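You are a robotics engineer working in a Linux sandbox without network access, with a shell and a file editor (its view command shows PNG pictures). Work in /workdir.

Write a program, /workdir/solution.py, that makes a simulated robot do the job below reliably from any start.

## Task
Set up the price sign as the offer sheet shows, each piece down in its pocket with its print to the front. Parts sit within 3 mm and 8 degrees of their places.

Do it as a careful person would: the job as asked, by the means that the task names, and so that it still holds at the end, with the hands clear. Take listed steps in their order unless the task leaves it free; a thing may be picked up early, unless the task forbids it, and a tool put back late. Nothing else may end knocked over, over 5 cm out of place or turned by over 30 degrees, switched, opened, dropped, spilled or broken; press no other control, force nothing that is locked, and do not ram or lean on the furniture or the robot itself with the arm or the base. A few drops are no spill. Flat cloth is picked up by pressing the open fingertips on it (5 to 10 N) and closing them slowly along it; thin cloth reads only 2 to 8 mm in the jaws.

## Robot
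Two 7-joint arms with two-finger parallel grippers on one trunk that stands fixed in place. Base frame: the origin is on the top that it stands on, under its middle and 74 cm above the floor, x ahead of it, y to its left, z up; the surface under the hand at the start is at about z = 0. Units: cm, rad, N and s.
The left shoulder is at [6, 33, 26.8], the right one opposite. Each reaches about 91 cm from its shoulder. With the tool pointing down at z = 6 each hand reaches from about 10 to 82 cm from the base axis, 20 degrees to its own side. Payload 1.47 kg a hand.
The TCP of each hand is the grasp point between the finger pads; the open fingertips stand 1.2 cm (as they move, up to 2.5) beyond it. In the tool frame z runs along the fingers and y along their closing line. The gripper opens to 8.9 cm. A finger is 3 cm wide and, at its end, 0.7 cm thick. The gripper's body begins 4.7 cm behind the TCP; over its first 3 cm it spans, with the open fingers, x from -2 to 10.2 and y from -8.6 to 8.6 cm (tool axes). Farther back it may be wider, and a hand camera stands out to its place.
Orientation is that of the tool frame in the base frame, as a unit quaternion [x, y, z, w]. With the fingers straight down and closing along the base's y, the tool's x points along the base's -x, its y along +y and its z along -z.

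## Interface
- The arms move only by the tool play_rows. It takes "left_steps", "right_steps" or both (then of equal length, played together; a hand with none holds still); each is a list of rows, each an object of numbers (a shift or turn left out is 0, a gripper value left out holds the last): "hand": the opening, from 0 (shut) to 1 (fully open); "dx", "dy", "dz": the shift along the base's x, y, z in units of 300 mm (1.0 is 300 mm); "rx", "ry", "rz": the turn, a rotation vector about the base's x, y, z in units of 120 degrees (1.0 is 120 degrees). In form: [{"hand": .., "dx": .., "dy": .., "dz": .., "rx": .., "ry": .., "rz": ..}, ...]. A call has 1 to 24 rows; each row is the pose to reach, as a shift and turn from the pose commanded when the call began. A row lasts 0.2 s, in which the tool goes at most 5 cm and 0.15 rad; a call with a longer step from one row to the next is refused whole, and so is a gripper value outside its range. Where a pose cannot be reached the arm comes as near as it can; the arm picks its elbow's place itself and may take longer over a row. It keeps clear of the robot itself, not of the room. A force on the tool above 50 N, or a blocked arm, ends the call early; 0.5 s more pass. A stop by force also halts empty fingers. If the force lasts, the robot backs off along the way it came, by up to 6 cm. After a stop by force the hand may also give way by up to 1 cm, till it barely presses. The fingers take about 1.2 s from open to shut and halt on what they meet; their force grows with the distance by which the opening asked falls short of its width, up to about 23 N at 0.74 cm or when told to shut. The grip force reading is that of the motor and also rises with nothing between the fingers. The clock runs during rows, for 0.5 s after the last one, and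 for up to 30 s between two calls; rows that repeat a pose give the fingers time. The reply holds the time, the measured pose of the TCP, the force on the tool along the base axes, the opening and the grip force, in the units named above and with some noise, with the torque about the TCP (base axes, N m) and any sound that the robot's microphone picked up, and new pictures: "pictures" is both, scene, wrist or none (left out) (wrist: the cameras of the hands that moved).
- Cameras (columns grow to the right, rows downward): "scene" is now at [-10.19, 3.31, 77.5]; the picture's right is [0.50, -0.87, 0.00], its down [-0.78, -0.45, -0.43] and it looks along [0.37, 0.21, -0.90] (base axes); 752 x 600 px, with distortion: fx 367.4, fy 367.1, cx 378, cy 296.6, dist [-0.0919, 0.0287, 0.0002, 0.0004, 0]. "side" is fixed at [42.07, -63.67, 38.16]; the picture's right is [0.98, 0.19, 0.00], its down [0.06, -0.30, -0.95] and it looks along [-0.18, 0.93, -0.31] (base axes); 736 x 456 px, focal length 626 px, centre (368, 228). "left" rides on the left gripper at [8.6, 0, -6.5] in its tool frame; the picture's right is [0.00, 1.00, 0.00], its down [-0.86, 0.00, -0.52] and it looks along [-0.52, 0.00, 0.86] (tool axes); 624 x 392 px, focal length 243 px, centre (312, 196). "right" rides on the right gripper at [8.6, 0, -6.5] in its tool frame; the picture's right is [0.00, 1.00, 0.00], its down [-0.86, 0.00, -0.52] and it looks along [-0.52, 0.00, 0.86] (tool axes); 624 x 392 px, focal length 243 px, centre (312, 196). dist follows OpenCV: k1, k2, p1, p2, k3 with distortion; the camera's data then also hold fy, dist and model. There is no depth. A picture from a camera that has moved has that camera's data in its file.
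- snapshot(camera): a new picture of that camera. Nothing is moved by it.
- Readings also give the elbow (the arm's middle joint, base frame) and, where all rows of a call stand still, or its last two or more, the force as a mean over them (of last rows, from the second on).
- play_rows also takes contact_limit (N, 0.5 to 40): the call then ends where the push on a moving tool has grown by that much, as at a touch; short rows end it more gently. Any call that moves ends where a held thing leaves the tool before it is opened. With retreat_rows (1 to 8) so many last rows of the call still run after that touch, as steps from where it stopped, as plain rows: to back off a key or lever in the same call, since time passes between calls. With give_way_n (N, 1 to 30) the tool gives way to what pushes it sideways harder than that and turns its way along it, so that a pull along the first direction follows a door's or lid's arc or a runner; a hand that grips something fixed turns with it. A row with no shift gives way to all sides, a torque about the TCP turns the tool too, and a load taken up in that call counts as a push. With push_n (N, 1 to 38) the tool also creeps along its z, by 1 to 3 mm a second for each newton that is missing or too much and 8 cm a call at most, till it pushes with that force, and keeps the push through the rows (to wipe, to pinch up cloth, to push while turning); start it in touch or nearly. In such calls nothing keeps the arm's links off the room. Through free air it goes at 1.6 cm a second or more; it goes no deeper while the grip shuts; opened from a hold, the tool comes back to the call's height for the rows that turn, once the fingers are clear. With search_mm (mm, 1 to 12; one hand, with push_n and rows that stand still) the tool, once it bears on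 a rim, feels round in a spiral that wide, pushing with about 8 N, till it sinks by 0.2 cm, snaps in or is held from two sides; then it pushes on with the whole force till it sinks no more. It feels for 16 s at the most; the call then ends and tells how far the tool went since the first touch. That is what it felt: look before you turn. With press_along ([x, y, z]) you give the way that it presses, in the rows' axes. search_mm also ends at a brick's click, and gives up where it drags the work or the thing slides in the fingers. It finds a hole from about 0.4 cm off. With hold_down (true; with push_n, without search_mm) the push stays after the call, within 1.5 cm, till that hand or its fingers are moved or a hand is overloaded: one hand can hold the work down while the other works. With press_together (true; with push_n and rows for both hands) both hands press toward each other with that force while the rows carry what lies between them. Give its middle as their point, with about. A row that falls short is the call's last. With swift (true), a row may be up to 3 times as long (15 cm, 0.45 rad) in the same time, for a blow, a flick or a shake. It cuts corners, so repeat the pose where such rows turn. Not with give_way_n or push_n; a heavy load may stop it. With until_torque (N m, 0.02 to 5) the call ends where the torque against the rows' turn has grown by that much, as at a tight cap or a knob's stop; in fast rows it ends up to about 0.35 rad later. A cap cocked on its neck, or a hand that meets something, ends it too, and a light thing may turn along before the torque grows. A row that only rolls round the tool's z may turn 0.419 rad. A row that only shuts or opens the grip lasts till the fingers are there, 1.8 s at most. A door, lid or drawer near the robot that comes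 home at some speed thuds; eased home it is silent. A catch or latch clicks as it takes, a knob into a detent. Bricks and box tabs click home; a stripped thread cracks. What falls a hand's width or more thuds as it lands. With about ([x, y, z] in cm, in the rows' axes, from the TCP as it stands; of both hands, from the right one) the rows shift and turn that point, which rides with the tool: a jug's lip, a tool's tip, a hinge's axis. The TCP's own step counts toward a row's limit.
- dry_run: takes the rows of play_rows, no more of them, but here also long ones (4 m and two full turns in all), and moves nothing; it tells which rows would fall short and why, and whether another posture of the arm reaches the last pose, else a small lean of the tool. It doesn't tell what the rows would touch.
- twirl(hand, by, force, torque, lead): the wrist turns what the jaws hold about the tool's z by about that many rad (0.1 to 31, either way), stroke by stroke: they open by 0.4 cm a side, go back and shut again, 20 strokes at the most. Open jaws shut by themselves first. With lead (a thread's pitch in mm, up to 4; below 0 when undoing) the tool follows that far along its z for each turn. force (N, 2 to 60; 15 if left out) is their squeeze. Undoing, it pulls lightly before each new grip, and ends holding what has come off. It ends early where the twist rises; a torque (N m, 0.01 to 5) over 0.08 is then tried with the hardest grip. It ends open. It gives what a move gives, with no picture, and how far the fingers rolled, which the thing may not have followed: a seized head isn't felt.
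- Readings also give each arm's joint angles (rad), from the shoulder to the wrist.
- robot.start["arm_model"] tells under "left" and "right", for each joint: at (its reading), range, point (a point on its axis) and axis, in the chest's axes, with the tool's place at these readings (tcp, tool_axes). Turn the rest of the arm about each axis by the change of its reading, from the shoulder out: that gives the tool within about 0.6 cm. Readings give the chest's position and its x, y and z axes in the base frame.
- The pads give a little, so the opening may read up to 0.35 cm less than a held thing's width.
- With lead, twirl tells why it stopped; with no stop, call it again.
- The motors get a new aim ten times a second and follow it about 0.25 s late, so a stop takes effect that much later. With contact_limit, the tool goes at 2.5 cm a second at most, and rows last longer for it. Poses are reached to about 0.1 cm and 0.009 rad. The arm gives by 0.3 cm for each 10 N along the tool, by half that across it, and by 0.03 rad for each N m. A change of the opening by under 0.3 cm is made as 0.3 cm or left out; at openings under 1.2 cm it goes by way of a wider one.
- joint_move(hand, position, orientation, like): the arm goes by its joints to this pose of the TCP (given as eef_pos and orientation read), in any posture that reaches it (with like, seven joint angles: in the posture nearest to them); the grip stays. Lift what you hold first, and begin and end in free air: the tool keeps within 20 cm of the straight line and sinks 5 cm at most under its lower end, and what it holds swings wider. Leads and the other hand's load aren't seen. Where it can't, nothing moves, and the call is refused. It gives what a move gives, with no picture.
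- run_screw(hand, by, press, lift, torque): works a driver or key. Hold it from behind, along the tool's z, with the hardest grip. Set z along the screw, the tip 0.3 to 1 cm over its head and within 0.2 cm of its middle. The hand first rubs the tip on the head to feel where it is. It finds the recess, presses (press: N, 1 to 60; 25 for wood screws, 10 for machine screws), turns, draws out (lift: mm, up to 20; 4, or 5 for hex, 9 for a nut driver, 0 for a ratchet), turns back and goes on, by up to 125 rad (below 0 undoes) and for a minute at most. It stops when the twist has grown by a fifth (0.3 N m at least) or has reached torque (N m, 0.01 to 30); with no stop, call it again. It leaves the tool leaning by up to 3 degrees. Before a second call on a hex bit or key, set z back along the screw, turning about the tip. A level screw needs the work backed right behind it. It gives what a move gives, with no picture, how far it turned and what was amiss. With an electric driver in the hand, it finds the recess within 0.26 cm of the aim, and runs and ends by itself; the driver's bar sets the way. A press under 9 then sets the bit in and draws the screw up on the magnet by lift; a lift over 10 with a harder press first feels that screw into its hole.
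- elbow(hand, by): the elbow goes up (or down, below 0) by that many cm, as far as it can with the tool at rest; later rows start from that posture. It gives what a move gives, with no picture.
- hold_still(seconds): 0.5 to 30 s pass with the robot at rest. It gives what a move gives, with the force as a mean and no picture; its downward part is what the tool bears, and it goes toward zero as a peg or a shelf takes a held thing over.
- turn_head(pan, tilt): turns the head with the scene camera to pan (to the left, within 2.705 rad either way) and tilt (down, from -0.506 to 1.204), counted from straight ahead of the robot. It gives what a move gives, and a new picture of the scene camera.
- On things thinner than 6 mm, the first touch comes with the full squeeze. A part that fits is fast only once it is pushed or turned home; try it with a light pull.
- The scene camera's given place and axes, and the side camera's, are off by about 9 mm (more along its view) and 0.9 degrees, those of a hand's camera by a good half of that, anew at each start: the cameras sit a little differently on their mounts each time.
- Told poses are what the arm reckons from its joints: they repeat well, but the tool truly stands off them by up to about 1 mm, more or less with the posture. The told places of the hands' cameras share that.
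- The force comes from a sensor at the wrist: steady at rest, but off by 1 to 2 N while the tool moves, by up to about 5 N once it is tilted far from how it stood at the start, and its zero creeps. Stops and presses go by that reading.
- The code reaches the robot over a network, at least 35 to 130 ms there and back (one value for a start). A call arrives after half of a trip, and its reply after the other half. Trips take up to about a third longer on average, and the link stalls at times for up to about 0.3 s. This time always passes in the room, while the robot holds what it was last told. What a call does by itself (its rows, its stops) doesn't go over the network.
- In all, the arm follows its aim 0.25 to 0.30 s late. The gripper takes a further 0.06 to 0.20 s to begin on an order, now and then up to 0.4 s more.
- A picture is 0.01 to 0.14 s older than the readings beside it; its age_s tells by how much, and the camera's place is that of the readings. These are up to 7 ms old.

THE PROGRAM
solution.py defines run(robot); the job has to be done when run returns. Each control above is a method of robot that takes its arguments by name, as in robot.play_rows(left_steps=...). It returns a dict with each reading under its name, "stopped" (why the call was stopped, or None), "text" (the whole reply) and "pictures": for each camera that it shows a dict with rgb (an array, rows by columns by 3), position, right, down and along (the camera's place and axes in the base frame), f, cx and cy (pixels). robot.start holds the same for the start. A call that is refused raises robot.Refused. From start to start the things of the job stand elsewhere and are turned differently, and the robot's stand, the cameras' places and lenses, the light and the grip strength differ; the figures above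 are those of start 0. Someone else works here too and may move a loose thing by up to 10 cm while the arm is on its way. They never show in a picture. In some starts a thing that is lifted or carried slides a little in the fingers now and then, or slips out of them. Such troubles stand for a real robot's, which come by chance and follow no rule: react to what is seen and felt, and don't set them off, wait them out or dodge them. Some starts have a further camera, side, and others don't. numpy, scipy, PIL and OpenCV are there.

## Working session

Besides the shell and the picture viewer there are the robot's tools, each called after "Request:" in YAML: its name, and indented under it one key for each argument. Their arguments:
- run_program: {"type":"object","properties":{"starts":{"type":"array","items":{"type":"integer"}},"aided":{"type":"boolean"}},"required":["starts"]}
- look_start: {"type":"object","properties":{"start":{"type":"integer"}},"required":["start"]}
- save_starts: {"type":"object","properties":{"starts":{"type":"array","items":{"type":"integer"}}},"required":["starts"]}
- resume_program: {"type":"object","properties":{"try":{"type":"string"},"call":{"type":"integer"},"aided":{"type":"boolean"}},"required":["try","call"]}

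Start 0 reads:
t: 0.0
left_eef_pos: [38.09, 51.58, 29.18]
left_orientation: [0.0, 1.0, 0.0, 0.0]
left_force: [0.0, 0.0, 0.0]
left_ft_torque: [0.0, 0.0, 0.0]
left_grip_width: 8.89
left_finger_force: 0.1
left_joint angles: [-0.616, -0.367, 0.077, 2.22, 0.028, 1.286, 2.59]
left_elbow: [1.61, 29.4, 56.01]
right_eef_pos: [39.06, 3.1, 30.41]
right_orientation: [0.0, 1.0, 0.0, 0.0]
right_force: [0.0, 0.0, 0.0]
right_ft_torque: [0.0, 0.0, 0.0]
right_grip_width: 8.89
right_finger_force: 0.1
right_joint angles: [0.744, 0.033, 0.087, 1.784, -0.003, 1.325, -2.311]
right_elbow: [10.29, -28.5, 55.92]
chest position: [0.0, -0.02, 26.8]
chest axes: [[1.0, 0.0004, 0.0], [-0.0004, 1.0, 0.0], [0.0, 0.0, 1.0]]
head pan, tilt: [0.518, 1.124]
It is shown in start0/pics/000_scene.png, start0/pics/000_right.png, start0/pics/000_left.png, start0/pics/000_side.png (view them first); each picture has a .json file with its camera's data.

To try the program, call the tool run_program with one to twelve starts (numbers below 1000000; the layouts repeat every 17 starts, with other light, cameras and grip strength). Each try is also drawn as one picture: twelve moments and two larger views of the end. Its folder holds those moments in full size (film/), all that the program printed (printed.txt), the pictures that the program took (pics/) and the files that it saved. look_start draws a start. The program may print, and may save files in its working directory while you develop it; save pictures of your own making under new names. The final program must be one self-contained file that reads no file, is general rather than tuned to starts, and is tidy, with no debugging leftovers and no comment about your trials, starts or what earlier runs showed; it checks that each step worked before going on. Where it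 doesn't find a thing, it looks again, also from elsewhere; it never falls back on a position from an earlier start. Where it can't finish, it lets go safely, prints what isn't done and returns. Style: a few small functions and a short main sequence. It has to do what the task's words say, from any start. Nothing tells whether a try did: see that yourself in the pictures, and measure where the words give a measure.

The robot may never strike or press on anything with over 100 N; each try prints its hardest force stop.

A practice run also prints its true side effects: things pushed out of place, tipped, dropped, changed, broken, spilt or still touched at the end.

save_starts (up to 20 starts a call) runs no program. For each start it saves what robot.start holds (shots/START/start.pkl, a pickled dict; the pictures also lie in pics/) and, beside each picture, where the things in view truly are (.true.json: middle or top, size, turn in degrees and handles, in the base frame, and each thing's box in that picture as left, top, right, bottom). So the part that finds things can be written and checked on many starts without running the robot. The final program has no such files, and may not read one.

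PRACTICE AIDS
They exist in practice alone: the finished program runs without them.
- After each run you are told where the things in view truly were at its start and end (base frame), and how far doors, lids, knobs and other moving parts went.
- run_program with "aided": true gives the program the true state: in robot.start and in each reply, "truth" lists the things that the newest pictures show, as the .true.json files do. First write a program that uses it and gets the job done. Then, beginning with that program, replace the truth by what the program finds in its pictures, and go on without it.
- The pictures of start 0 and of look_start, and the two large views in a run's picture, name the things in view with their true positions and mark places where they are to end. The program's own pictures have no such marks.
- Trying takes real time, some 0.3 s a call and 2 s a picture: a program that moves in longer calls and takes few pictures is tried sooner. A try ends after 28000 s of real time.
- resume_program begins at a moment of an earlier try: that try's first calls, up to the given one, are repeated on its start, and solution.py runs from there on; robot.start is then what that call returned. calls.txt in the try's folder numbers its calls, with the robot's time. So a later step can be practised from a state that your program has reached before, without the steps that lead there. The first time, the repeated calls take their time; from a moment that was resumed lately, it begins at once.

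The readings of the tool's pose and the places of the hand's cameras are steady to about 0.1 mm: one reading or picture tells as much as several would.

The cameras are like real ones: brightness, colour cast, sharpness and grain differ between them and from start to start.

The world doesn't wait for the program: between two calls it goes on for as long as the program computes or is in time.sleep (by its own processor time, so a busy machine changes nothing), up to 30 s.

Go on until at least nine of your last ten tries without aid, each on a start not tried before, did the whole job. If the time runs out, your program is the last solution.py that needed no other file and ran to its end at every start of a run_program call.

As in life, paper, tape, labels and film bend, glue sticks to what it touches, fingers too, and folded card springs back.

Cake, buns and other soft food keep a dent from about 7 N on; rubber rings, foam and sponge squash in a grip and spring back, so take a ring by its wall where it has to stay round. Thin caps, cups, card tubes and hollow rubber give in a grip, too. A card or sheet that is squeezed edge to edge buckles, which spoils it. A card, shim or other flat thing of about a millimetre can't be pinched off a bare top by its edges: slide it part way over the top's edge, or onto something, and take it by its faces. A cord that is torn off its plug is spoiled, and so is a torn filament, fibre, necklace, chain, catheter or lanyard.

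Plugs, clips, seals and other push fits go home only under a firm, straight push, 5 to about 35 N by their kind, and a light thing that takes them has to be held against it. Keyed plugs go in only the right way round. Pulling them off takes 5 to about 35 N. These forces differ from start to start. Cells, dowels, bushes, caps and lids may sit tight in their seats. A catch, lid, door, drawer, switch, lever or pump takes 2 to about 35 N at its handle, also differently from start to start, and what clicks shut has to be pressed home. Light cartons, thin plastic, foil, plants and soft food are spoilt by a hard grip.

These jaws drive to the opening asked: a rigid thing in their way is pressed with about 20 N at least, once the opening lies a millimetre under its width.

```bash
cd /workdir; ls -laR . | head -50; cat start0/pics/*.json
```

```text
.:
total 16
drwxr-xr-x  4 agent agent 4096 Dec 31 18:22 .
drwxr-xr-x 22 root  root  4096 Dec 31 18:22 ..
drwxr-xr-x  2 agent agent 4096 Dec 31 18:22 pics
drwxr-xr-x  3 agent agent 4096 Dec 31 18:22 start0

./pics:
total 8
drwxr-xr-x 2 agent agent 4096 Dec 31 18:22 .
drwxr-xr-x 4 agent agent 4096 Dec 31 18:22 ..

./start0:
total 12
drwxr-xr-x 3 agent agent 4096 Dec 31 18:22 .
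drwxr-xr-x 4 agent agent 4096 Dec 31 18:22 ..
drwxr-xr-x 2 agent agent 4096 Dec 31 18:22 pics

./start0/pics:
total 1688
drwxr-xr-x 2 agent agent   4096 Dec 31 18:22 .
drwxr-xr-x 3 agent agent   4096 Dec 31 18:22 ..
-rw-r--r-- 1 agent agent    194 Jan  1  1970 000_left.json
-rw-r--r-- 1 agent agent 349608 Jan  1  1970 000_left.png
-rw-r--r-- 1 agent agent    191 Jan  1  1970 000_right.json
-rw-r--r-- 1 agent agent 291020 Jan  1  1970 000_right.png
-rw-r--r-- 1 agent agent    272 Jan  1  1970 000_scene.json
-rw-r--r-- 1 agent agent 582351 Jan  1  1970 000_scene.png
-rw-r--r-- 1 agent agent    193 Jan  1  1970 000_side.json
-rw-r--r-- 1 agent agent 468043 Jan  1  1970 000_side.png
{"position": [29.46, 51.62, 35.62], "right": [-0.0005, 1.0, -0.0008], "down": [0.8564, 0.0009, 0.5164], "along": [0.5164, -0.0004, -0.8564], "f": 242.8, "cx": 312.0, "cy": 196.0, "age_s": 0.042}{"position": [30.4, 3.12, 36.87], "right": [-0.0012, 1.0, -0.001], "down": [0.8562, 0.0015, 0.5167], "along": [0.5167, -0.0003, -0.8562], "f": 242.8, "cx": 312.0, "cy": 196.0, "age_s": 0.024}{"position": [-10.19, 3.31, 77.5], "right": [0.4961, -0.8683, 0.0], "down": [-0.7832, -0.4475, -0.4316], "along": [0.3748, 0.2141, -0.9021], "f": 367.4, "cx": 378.0, "cy": 296.6, "fy": 367.1, "dist": [-0.0919, 0.0287, 0.0002, 0.0004, 0], "model": "radial", "age_s": 0.029}{"position": [42.07, -63.67, 38.16], "right": [0.981, 0.1941, 0.0], "down": [0.0598, -0.302, -0.9514], "along": [-0.1847, 0.9333, -0.3078], "f": 626.4, "cx": 368.0, "cy": 228.0, "age_s": 0.042}
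```

View /workdir/start0/pics/000_scene.png

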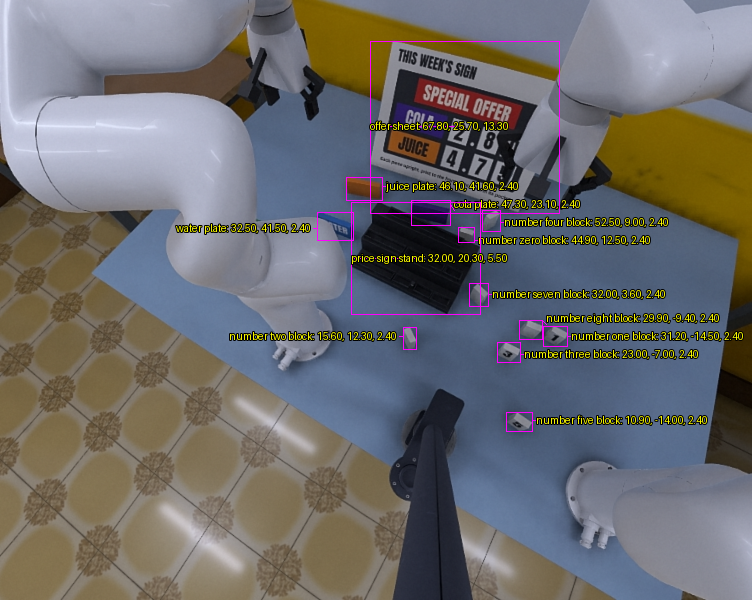

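View /workdir/start0/pics/000_right.png

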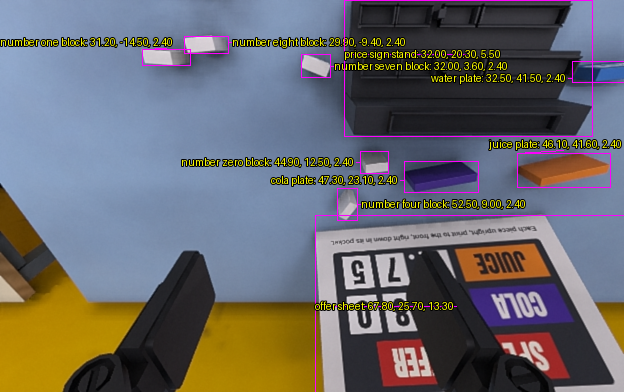

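View /workdir/start0/pics/000_left.png

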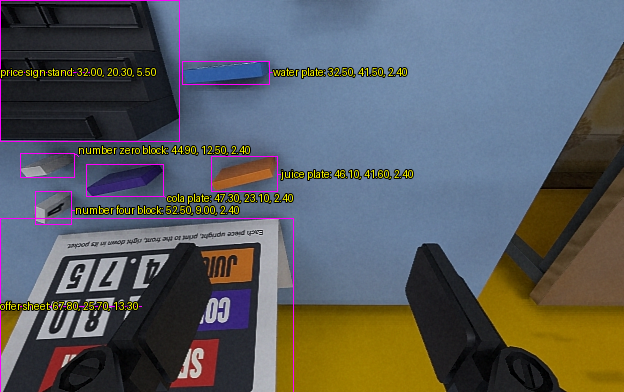

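View /workdir/start0/pics/000_side.png

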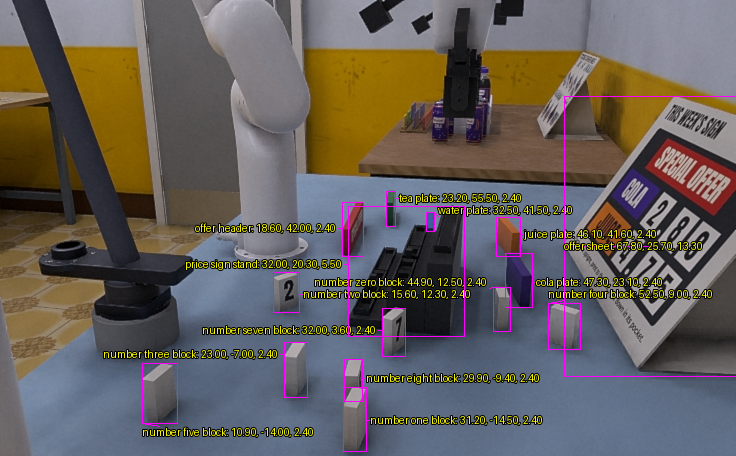

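Request:
save_starts:
  starts: [0,1,2,3,4,5,6,7,8,9,10,11,12,13,14,15,16]

```text
shots/0: start.pkl, pics/000_scene.true.json, pics/000_right.true.json, pics/000_left.true.json, pics/000_side.true.json
shots/1: start.pkl, pics/000_scene.true.json, pics/000_right.true.json, pics/000_left.true.json, pics/000_side.true.json
shots/2: start.pkl, pics/000_scene.true.json, pics/000_right.true.json, pics/000_left.true.json, pics/000_side.true.json
shots/3: start.pkl, pics/000_scene.true.json, pics/000_right.true.json, pics/000_left.true.json, pics/000_side.true.json
shots/4: start.pkl, pics/000_scene.true.json, pics/000_right.true.json, pics/000_left.true.json, pics/000_side.true.json
shots/5: start.pkl, pics/000_scene.true.json, pics/000_right.true.json, pics/000_left.true.json, pics/000_side.true.json
shots/6: start.pkl, pics/000_scene.true.json, pics/000_right.true.json, pics/000_left.true.json, pics/000_side.true.json
shots/7: start.pkl, pics/000_scene.true.json, pics/000_right.true.json, pics/000_left.true.json, pics/000_side.true.json
shots/8: start.pkl, pics/000_scene.true.json, pics/000_right.true.json, pics/000_left.true.json, pics/000_side.true.json
shots/9: start.pkl, pics/000_scene.true.json, pics/000_right.true.json, pics/000_left.true.json, pics/000_side.true.json
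shots/10: start.pkl, pics/000_scene.true.json, pics/000_right.true.json, pics/000_left.true.json, pics/000_side.true.json
shots/11: start.pkl, pics/000_scene.true.json, pics/000_right.true.json, pics/000_left.true.json, pics/000_side.true.json
shots/12: start.pkl, pics/000_scene.true.json, pics/000_right.true.json, pics/000_left.true.json, pics/000_side.true.json
shots/13: start.pkl, pics/000_scene.true.json, pics/000_right.true.json, pics/000_left.true.json, pics/000_side.true.json
shots/14: start.pkl, pics/000_scene.true.json, pics/000_right.true.json, pics/000_left.true.json, pics/000_side.true.json
shots/15: start.pkl, pics/000_scene.true.json, pics/000_right.true.json, pics/000_left.true.json, pics/000_side.true.json
shots/16: start.pkl, pics/000_scene.true.json, pics/000_right.true.json, pics/000_left.true.json, pics/000_side.true.json
```

```bash
cd /workdir; nproc; free -g; python3 -c "import sys,numpy,scipy,cv2,PIL;print(sys.version,numpy.__version__,scipy.__version__,cv2.__version__,PIL.__version__)"; pip list 2>/dev/null | head -80; which gcc g++ cc; fc-list | head -30
```

```text
2
               total        used        free      shared  buff/cache   available
Mem:               3           0           3           0           0           3
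Swap:              0           0           0
3.13.15 (main, Aug  5 2026, 12:25:43) [GCC 15.3.0] 2.3.5 1.16.1 4.12.0 12.3.0which: no gcc in (/usr/local/sbin:/usr/local/bin:/usr/sbin:/usr/bin:/sbin:/bin)
which: no g++ in (/usr/local/sbin:/usr/local/bin:/usr/sbin:/usr/bin:/sbin:/bin)
which: no cc in (/usr/local/sbin:/usr/local/bin:/usr/sbin:/usr/bin:/sbin:/bin)
bash: fc-list: command not found
```

```bash
cd /workdir; ls -R shots/0; cat shots/0/pics/000_scene.true.json; echo; cat shots/0/pics/000_side.true.json; python3 -c "
import pickle
d=pickle.load(open('shots/0/start.pkl','rb'))
for k,v in d.items():
    if k=='pictures':
        for c,p in v.items(): print(c,{a:(b if a!='rgb' else b.shape) for a,b in p.items()})
    else: print(k,repr(v))
"; python3 -c "
import pkgutil
print([m.name for m in pkgutil.iter_modules() if 'site-packages' in str(m.module_finder)])"
```

```text
shots/0:
pics
start.pkl

shots/0/pics:
000_left.json
000_left.png
000_left.true.json
000_right.json
000_right.png
000_right.true.json
000_scene.json
000_scene.png
000_scene.true.json
000_side.json
000_side.png
000_side.true.json
{"time_s": 0.0, "things": [{"name": "offer header", "centre": [18.6, 42.0, 2.4], "size": [17.0, 1.4, 4.8], "yaw": 94.0, "tilt": 0, "foot_top_z": [0.0, 4.8]}, {"name": "cola plate", "centre": [47.3, 23.1, 2.4], "size": [9.0, 1.4, 4.8], "yaw": 102.0, "tilt": 0, "foot_top_z": [0.0, 4.8], "box": [411, 200, 450, 225]}, {"name": "number two block", "centre": [15.6, 12.3, 2.4], "size": [3.2, 1.4, 4.8], "yaw": 52.0, "tilt": 0, "foot_top_z": [0.0, 4.8], "box": [403, 327, 416, 349]}, {"name": "number eight block", "centre": [29.9, -9.4, 2.4], "size": [3.2, 1.4, 4.8], "yaw": 95.0, "tilt": 0, "foot_top_z": [0.0, 4.8], "box": [519, 320, 542, 339]}, {"name": "number zero block", "centre":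 [44.9, 12.5, 2.4], "size": [3.2, 1.4, 4.8], "yaw": 98.0, "tilt": 0, "foot_top_z": [0.0, 4.8], "box": [458, 227, 474, 242]}, {"name": "juice plate", "centre": [46.1, 41.6, 2.4], "size": [9.0, 1.4, 4.8], "yaw": 105.0, "tilt": 0, "foot_top_z": [0.0, 4.8], "box": [346, 177, 382, 200]}, {"name": "number four block", "centre": [52.5, 9.0, 2.4], "size": [3.2, 1.4, 4.8], "yaw": 150.0, "tilt": 0, "foot_top_z": [0.0, 4.8], "box": [482, 210, 500, 231]}, {"name": "number seven block", "centre": [32.0, 3.6, 2.4], "size": [3.2, 1.4, 4.8], "yaw": 71.0, "tilt": 0, "foot_top_z": [0.0, 4.8], "box": [469, 283, 488, 306]}, {"name": "number five block", "centre": [10.9, -14.0, 2.4], "size": [3.2, 1.4, 4.8], "yaw": -97.0, "tilt": 0, "foot_top_z": [0.0, 4.8], "box": [506, 412, 532, 431]}, {"name": "water plate", "centre": [32.5, 41.5, 2.4], "size": [9.0, 1.4, 4.8], "yaw": -85.0, "tilt": 0, "foot_top_z": [0.0, 4.8], "box": [317, 212, 353, 240]}, {"name": "tea plate", "centre": [23.2, 55.5, 2.4], "size": [9.0, 1.4, 4.8], "yaw": -83.0, "tilt": 0, "foot_top_z": [0.0, 4.8]}, {"name": "price sign stand", "centre": [32.0, 20.3, 5.5], "size": [25.0, 13.2, 11.0], "yaw": -90.0, "tilt": 0, "foot_top_z": [0.0, 11.0], "box": [351, 202, 480, 314]}, {"name": "number three block", "centre": [23.0, -7.0, 2.4], "size": [3.2, 1.4, 4.8], "yaw": -90.0, "tilt": 0, "foot_top_z": [0.0, 4.8], "box": [497, 342, 520, 362]}, {"name": "number one block", "centre": [31.2, -14.5, 2.4], "size": [3.2, 1.4, 4.8], "yaw": -93.0, "tilt": 0, "foot_top_z": [0.0, 4.8], "box": [543, 326, 567, 346]}, {"name": "offer sheet", "centre": [67.8, 25.7, 13.3], "size": [42.0, 19.3, 26.5], "yaw": -84.0, "tilt": 0, "foot_top_z": [0.0, 26.5], "box": [370, 41, 559, 213]}]}
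{"time_s": 0.0, "things": [{"name": "offer header", "centre": [18.6, 42.0, 2.4], "size": [17.0, 1.4, 4.8], "yaw": 94.0, "tilt": 0, "foot_top_z": [0.0, 4.8], "box": [342, 202, 363, 256]}, {"name": "cola plate", "centre": [47.3, 23.1, 2.4], "size": [9.0, 1.4, 4.8], "yaw": 102.0, "tilt": 0, "foot_top_z": [0.0, 4.8], "box": [505, 253, 532, 307]}, {"name": "number two block", "centre": [15.6, 12.3, 2.4], "size": [3.2, 1.4, 4.8], "yaw": 52.0, "tilt": 0, "foot_top_z": [0.0, 4.8], "box": [273, 272, 299, 312]}, {"name": "number eight block", "centre": [29.9, -9.4, 2.4], "size": [3.2, 1.4, 4.8], "yaw": 95.0, "tilt": 0, "foot_top_z": [0.0, 4.8], "box": [344, 359, 362, 401]}, {"name": "number zero block", "centre": [44.9, 12.5, 2.4], "size": [3.2, 1.4, 4.8], "yaw": 98.0, "tilt": 0, "foot_top_z": [0.0, 4.8], "box": [493, 287, 510, 331]}, {"name": "juice plate", "centre": [46.1, 41.6, 2.4], "size": [9.0, 1.4, 4.8], "yaw": 105.0, "tilt": 0, "foot_top_z": [0.0, 4.8], "box": [496, 217, 520, 256]}, {"name": "number four block", "centre": [52.5, 9.0, 2.4], "size": [3.2, 1.4, 4.8], "yaw": 150.0, "tilt": 0, "foot_top_z": [0.0, 4.8], "box": [548, 303, 580, 349]}, {"name": "number seven block", "centre": [32.0, 3.6, 2.4], "size": [3.2, 1.4, 4.8], "yaw": 71.0, "tilt": 0, "foot_top_z": [0.0, 4.8], "box": [382, 308, 405, 356]}, {"name": "number five block", "centre": [10.9, -14.0, 2.4], "size": [3.2, 1.4, 4.8], "yaw": -97.0, "tilt": 0, "foot_top_z": [0.0, 4.8], "box": [142, 363, 177, 423]}, {"name": "water plate", "centre": [32.5, 41.5, 2.4], "size": [9.0, 1.4, 4.8], "yaw": -85.0, "tilt": 0, "foot_top_z": [0.0, 4.8], "box": [426, 212, 434, 231]}, {"name": "tea plate", "centre": [23.2, 55.5, 2.4], "size": [9.0, 1.4, 4.8], "yaw": -83.0, "tilt": 0, "foot_top_z": [0.0, 4.8], "box": [386, 191, 395, 226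]}, {"name": "price sign stand", "centre": [32.0, 20.3, 5.5], "size": [25.0, 13.2, 11.0], "yaw": -90.0, "tilt": 0, "foot_top_z": [0.0, 11.0], "box": [348, 206, 464, 336]}, {"name": "number three block", "centre": [23.0, -7.0, 2.4], "size": [3.2, 1.4, 4.8], "yaw": -90.0, "tilt": 0, "foot_top_z": [0.0, 4.8], "box": [284, 342, 307, 397]}, {"name": "number one block", "centre": [31.2, -14.5, 2.4], "size": [3.2, 1.4, 4.8], "yaw": -93.0, "tilt": 0, "foot_top_z": [0.0, 4.8], "box": [343, 387, 366, 451]}, {"name": "offer sheet", "centre": [67.8, 25.7, 13.3], "size": [42.0, 19.3, 26.5], "yaw": -84.0, "tilt": 0, "foot_top_z": [0.0, 26.5], "box": [564, 96, 736, 376]}]}stopped None
text 't: 0.0\nleft_eef_pos: [38.09, 51.58, 29.18]\nleft_orientation: [0.0, 1.0, 0.0, 0.0]\nleft_force: [0.0, 0.0, 0.0]\nleft_ft_torque: [0.0, 0.0, 0.0]\nleft_grip_width: 8.89\nleft_finger_force: 0.1\nleft_joint angles: [-0.616, -0.367, 0.077, 2.22, 0.028, 1.286, 2.59]\nleft_elbow: [1.61, 29.4, 56.01]\nright_eef_pos: [39.06, 3.1, 30.41]\nright_orientation: [0.0, 1.0, 0.0, 0.0]\nright_force: [0.0, 0.0, 0.0]\nright_ft_torque: [0.0, 0.0, 0.0]\nright_grip_width: 8.89\nright_finger_force: 0.1\nright_joint angles: [0.744, 0.033, 0.087, 1.784, -0.003, 1.325, -2.311]\nright_elbow: [10.29, -28.5, 55.92]\nchest position: [0.0, -0.02, 26.8]\nchest axes: [[1.0, 0.0004, 0.0], [-0.0004, 1.0, 0.0], [0.0, 0.0, 1.0]]\nhead pan, tilt: [0.518, 1.124]'
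t 0.0
left_eef_pos [38.09, 51.58, 29.18]
left_orientation [0.0, 1.0, 0.0, 0.0]
left_force [0.0, 0.0, 0.0]
left_ft_torque [0.0, 0.0, 0.0]
left_grip_width 8.89
left_finger_force 0.1
left_joint angles [-0.616, -0.367, 0.077, 2.22, 0.028, 1.286, 2.59]
left_elbow [1.61, 29.4, 56.01]
right_eef_pos [39.06, 3.1, 30.41]
right_orientation [0.0, 1.0, 0.0, 0.0]
right_force [0.0, 0.0, 0.0]
right_ft_torque [0.0, 0.0, 0.0]
right_grip_width 8.89
right_finger_force 0.1
right_joint angles [0.744, 0.033, 0.087, 1.784, -0.003, 1.325, -2.311]
right_elbow [10.29, -28.5, 55.92]
chest position [0.0, -0.02, 26.8]
chest axes [[1.0, 0.0004, 0.0], [-0.0004, 1.0, 0.0], [0.0, 0.0, 1.0]]
head pan, tilt [0.518, 1.124]
scene {'position': array([-10.19,   3.31,  77.5 ]), 'right': array([ 0.4961, -0.8683,  0.    ]), 'down': array([-0.7832, -0.4475, -0.4316]), 'along': array([ 0.3748,  0.2141, -0.9021]), 'f': 367.4, 'cx': 378.0, 'cy': 296.6, 'fy': 367.1, 'dist': array([-0.0919,  0.0287,  0.0002,  0.0004,  0.    ]), 'model': 'radial', 'age_s': 0.029, 'rgb': (600, 752, 3)}
right {'position': array([30.4 ,  3.12, 36.87]), 'right': array([-0.0012,  1.    , -0.001 ]), 'down': array([0.8562, 0.0015, 0.5167]), 'along': array([ 5.167e-01, -3.000e-04, -8.562e-01]), 'f': 242.8, 'cx': 312.0, 'cy': 196.0, 'age_s': 0.024, 'rgb': (392, 624, 3)}
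left {'position': array([29.46, 51.62, 35.62]), 'right': array([-5.e-04,  1.e+00, -8.e-04]), 'down': array([0.8564, 0.0009, 0.5164]), 'along': array([ 5.164e-01, -4.000e-04, -8.564e-01]), 'f': 242.8, 'cx': 312.0, 'cy': 196.0, 'age_s': 0.042, 'rgb': (392, 624, 3)}
side {'position': array([ 42.07, -63.67,  38.16]), 'right': array([0.981 , 0.1941, 0.    ]), 'down': array([ 0.0598, -0.302 , -0.9514]), 'along': array([-0.1847,  0.9333, -0.3078]), 'f': 626.4, 'cx': 368.0, 'cy': 228.0, 'age_s': 0.042, 'rgb': (456, 736, 3)}
arm_model {'left': {'at': [-0.61523, -0.36652, 0.07749, 2.22023, 0.02845, 1.28718, 2.59042], 'range': [[-3.05433, 3.05433], [-2.02458, 2.05949], [-3.05433, 3.05433], [-0.05236, 3.15905], [-3.05433, 3.05433], [-1.65806, 3.10669], [-3.05433, 3.05433]], 'point': [[6.0, 33.0, 0.0], [6.0, 33.0, 0.0], [-2.57, 26.94, 27.36], [1.65, 29.43, 29.23], [31.63, 47.59, 27.08], [31.63, 47.59, 27.08], [38.1, 51.57, 17.37]], 'axis': [[0.0, 0.0, -1.0], [-0.5771, 0.8166, 0.0], [0.2926, 0.2068, -0.9336], [-0.5164, 0.8559, 0.0277], [-0.8179, -0.5026, 0.2801], [-0.5234, 0.8521, 0.0004], [0.0005, -0.0002, 1.0]], 'slides': [False, False, False, False, False, False, False], 'tcp': [38.1, 51.57, 2.39], 'tool_axes': [[-1.0, 0.0003, 0.0005], [0.0003, 1.0, 0.0002], [-0.0005, 0.0002, -1.0]]}, 'right': {'at': [0.74299, 0.03351, 0.08796, 1.78303, -0.00297, 1.32523, -2.30994], 'range': [[-3.05433, 3.05433], [-2.02458, 2.05949], [-3.05433, 3.05433], [-0.05236, 3.15905], [-3.05433, 3.05433], [-1.65806, 3.10669], [-3.05433, 3.05433]], 'point': [[6.0, -33.0, 0.0], [6.0, -33.0, 0.0], [6.72, -32.34, 29.29], [10.26, -28.46, 29.11], [33.93, -2.53, 28.3], [33.93, -2.53, 28.3], [39.05, 3.09, 18.6]], 'axis': [[0.0, 0.0, 1.0], [-0.6765, 0.7364, 0.0], [0.0246, 0.0226, 0.9994], [-0.7385, 0.6742, 0.0029], [0.6534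, 0.7169, -0.2431], [-0.739, 0.6737, 0.0], [0.0, 0.0, -1.0]], 'slides': [False, False, False, False, False, False, False], 'tcp': [39.05, 3.09, 3.62], 'tool_axes': [[-1.0, -0.0001, 0.0], [-0.0001, 1.0, 0.0], [0.0, 0.0, -1.0]]}}
['OpenGL', 'PIL', 'absl', 'etils', 'fsspec', 'glfw', 'importlib_resources', 'mujoco', 'numpy', 'scipy', 'typing_extensions', 'zipp']
```

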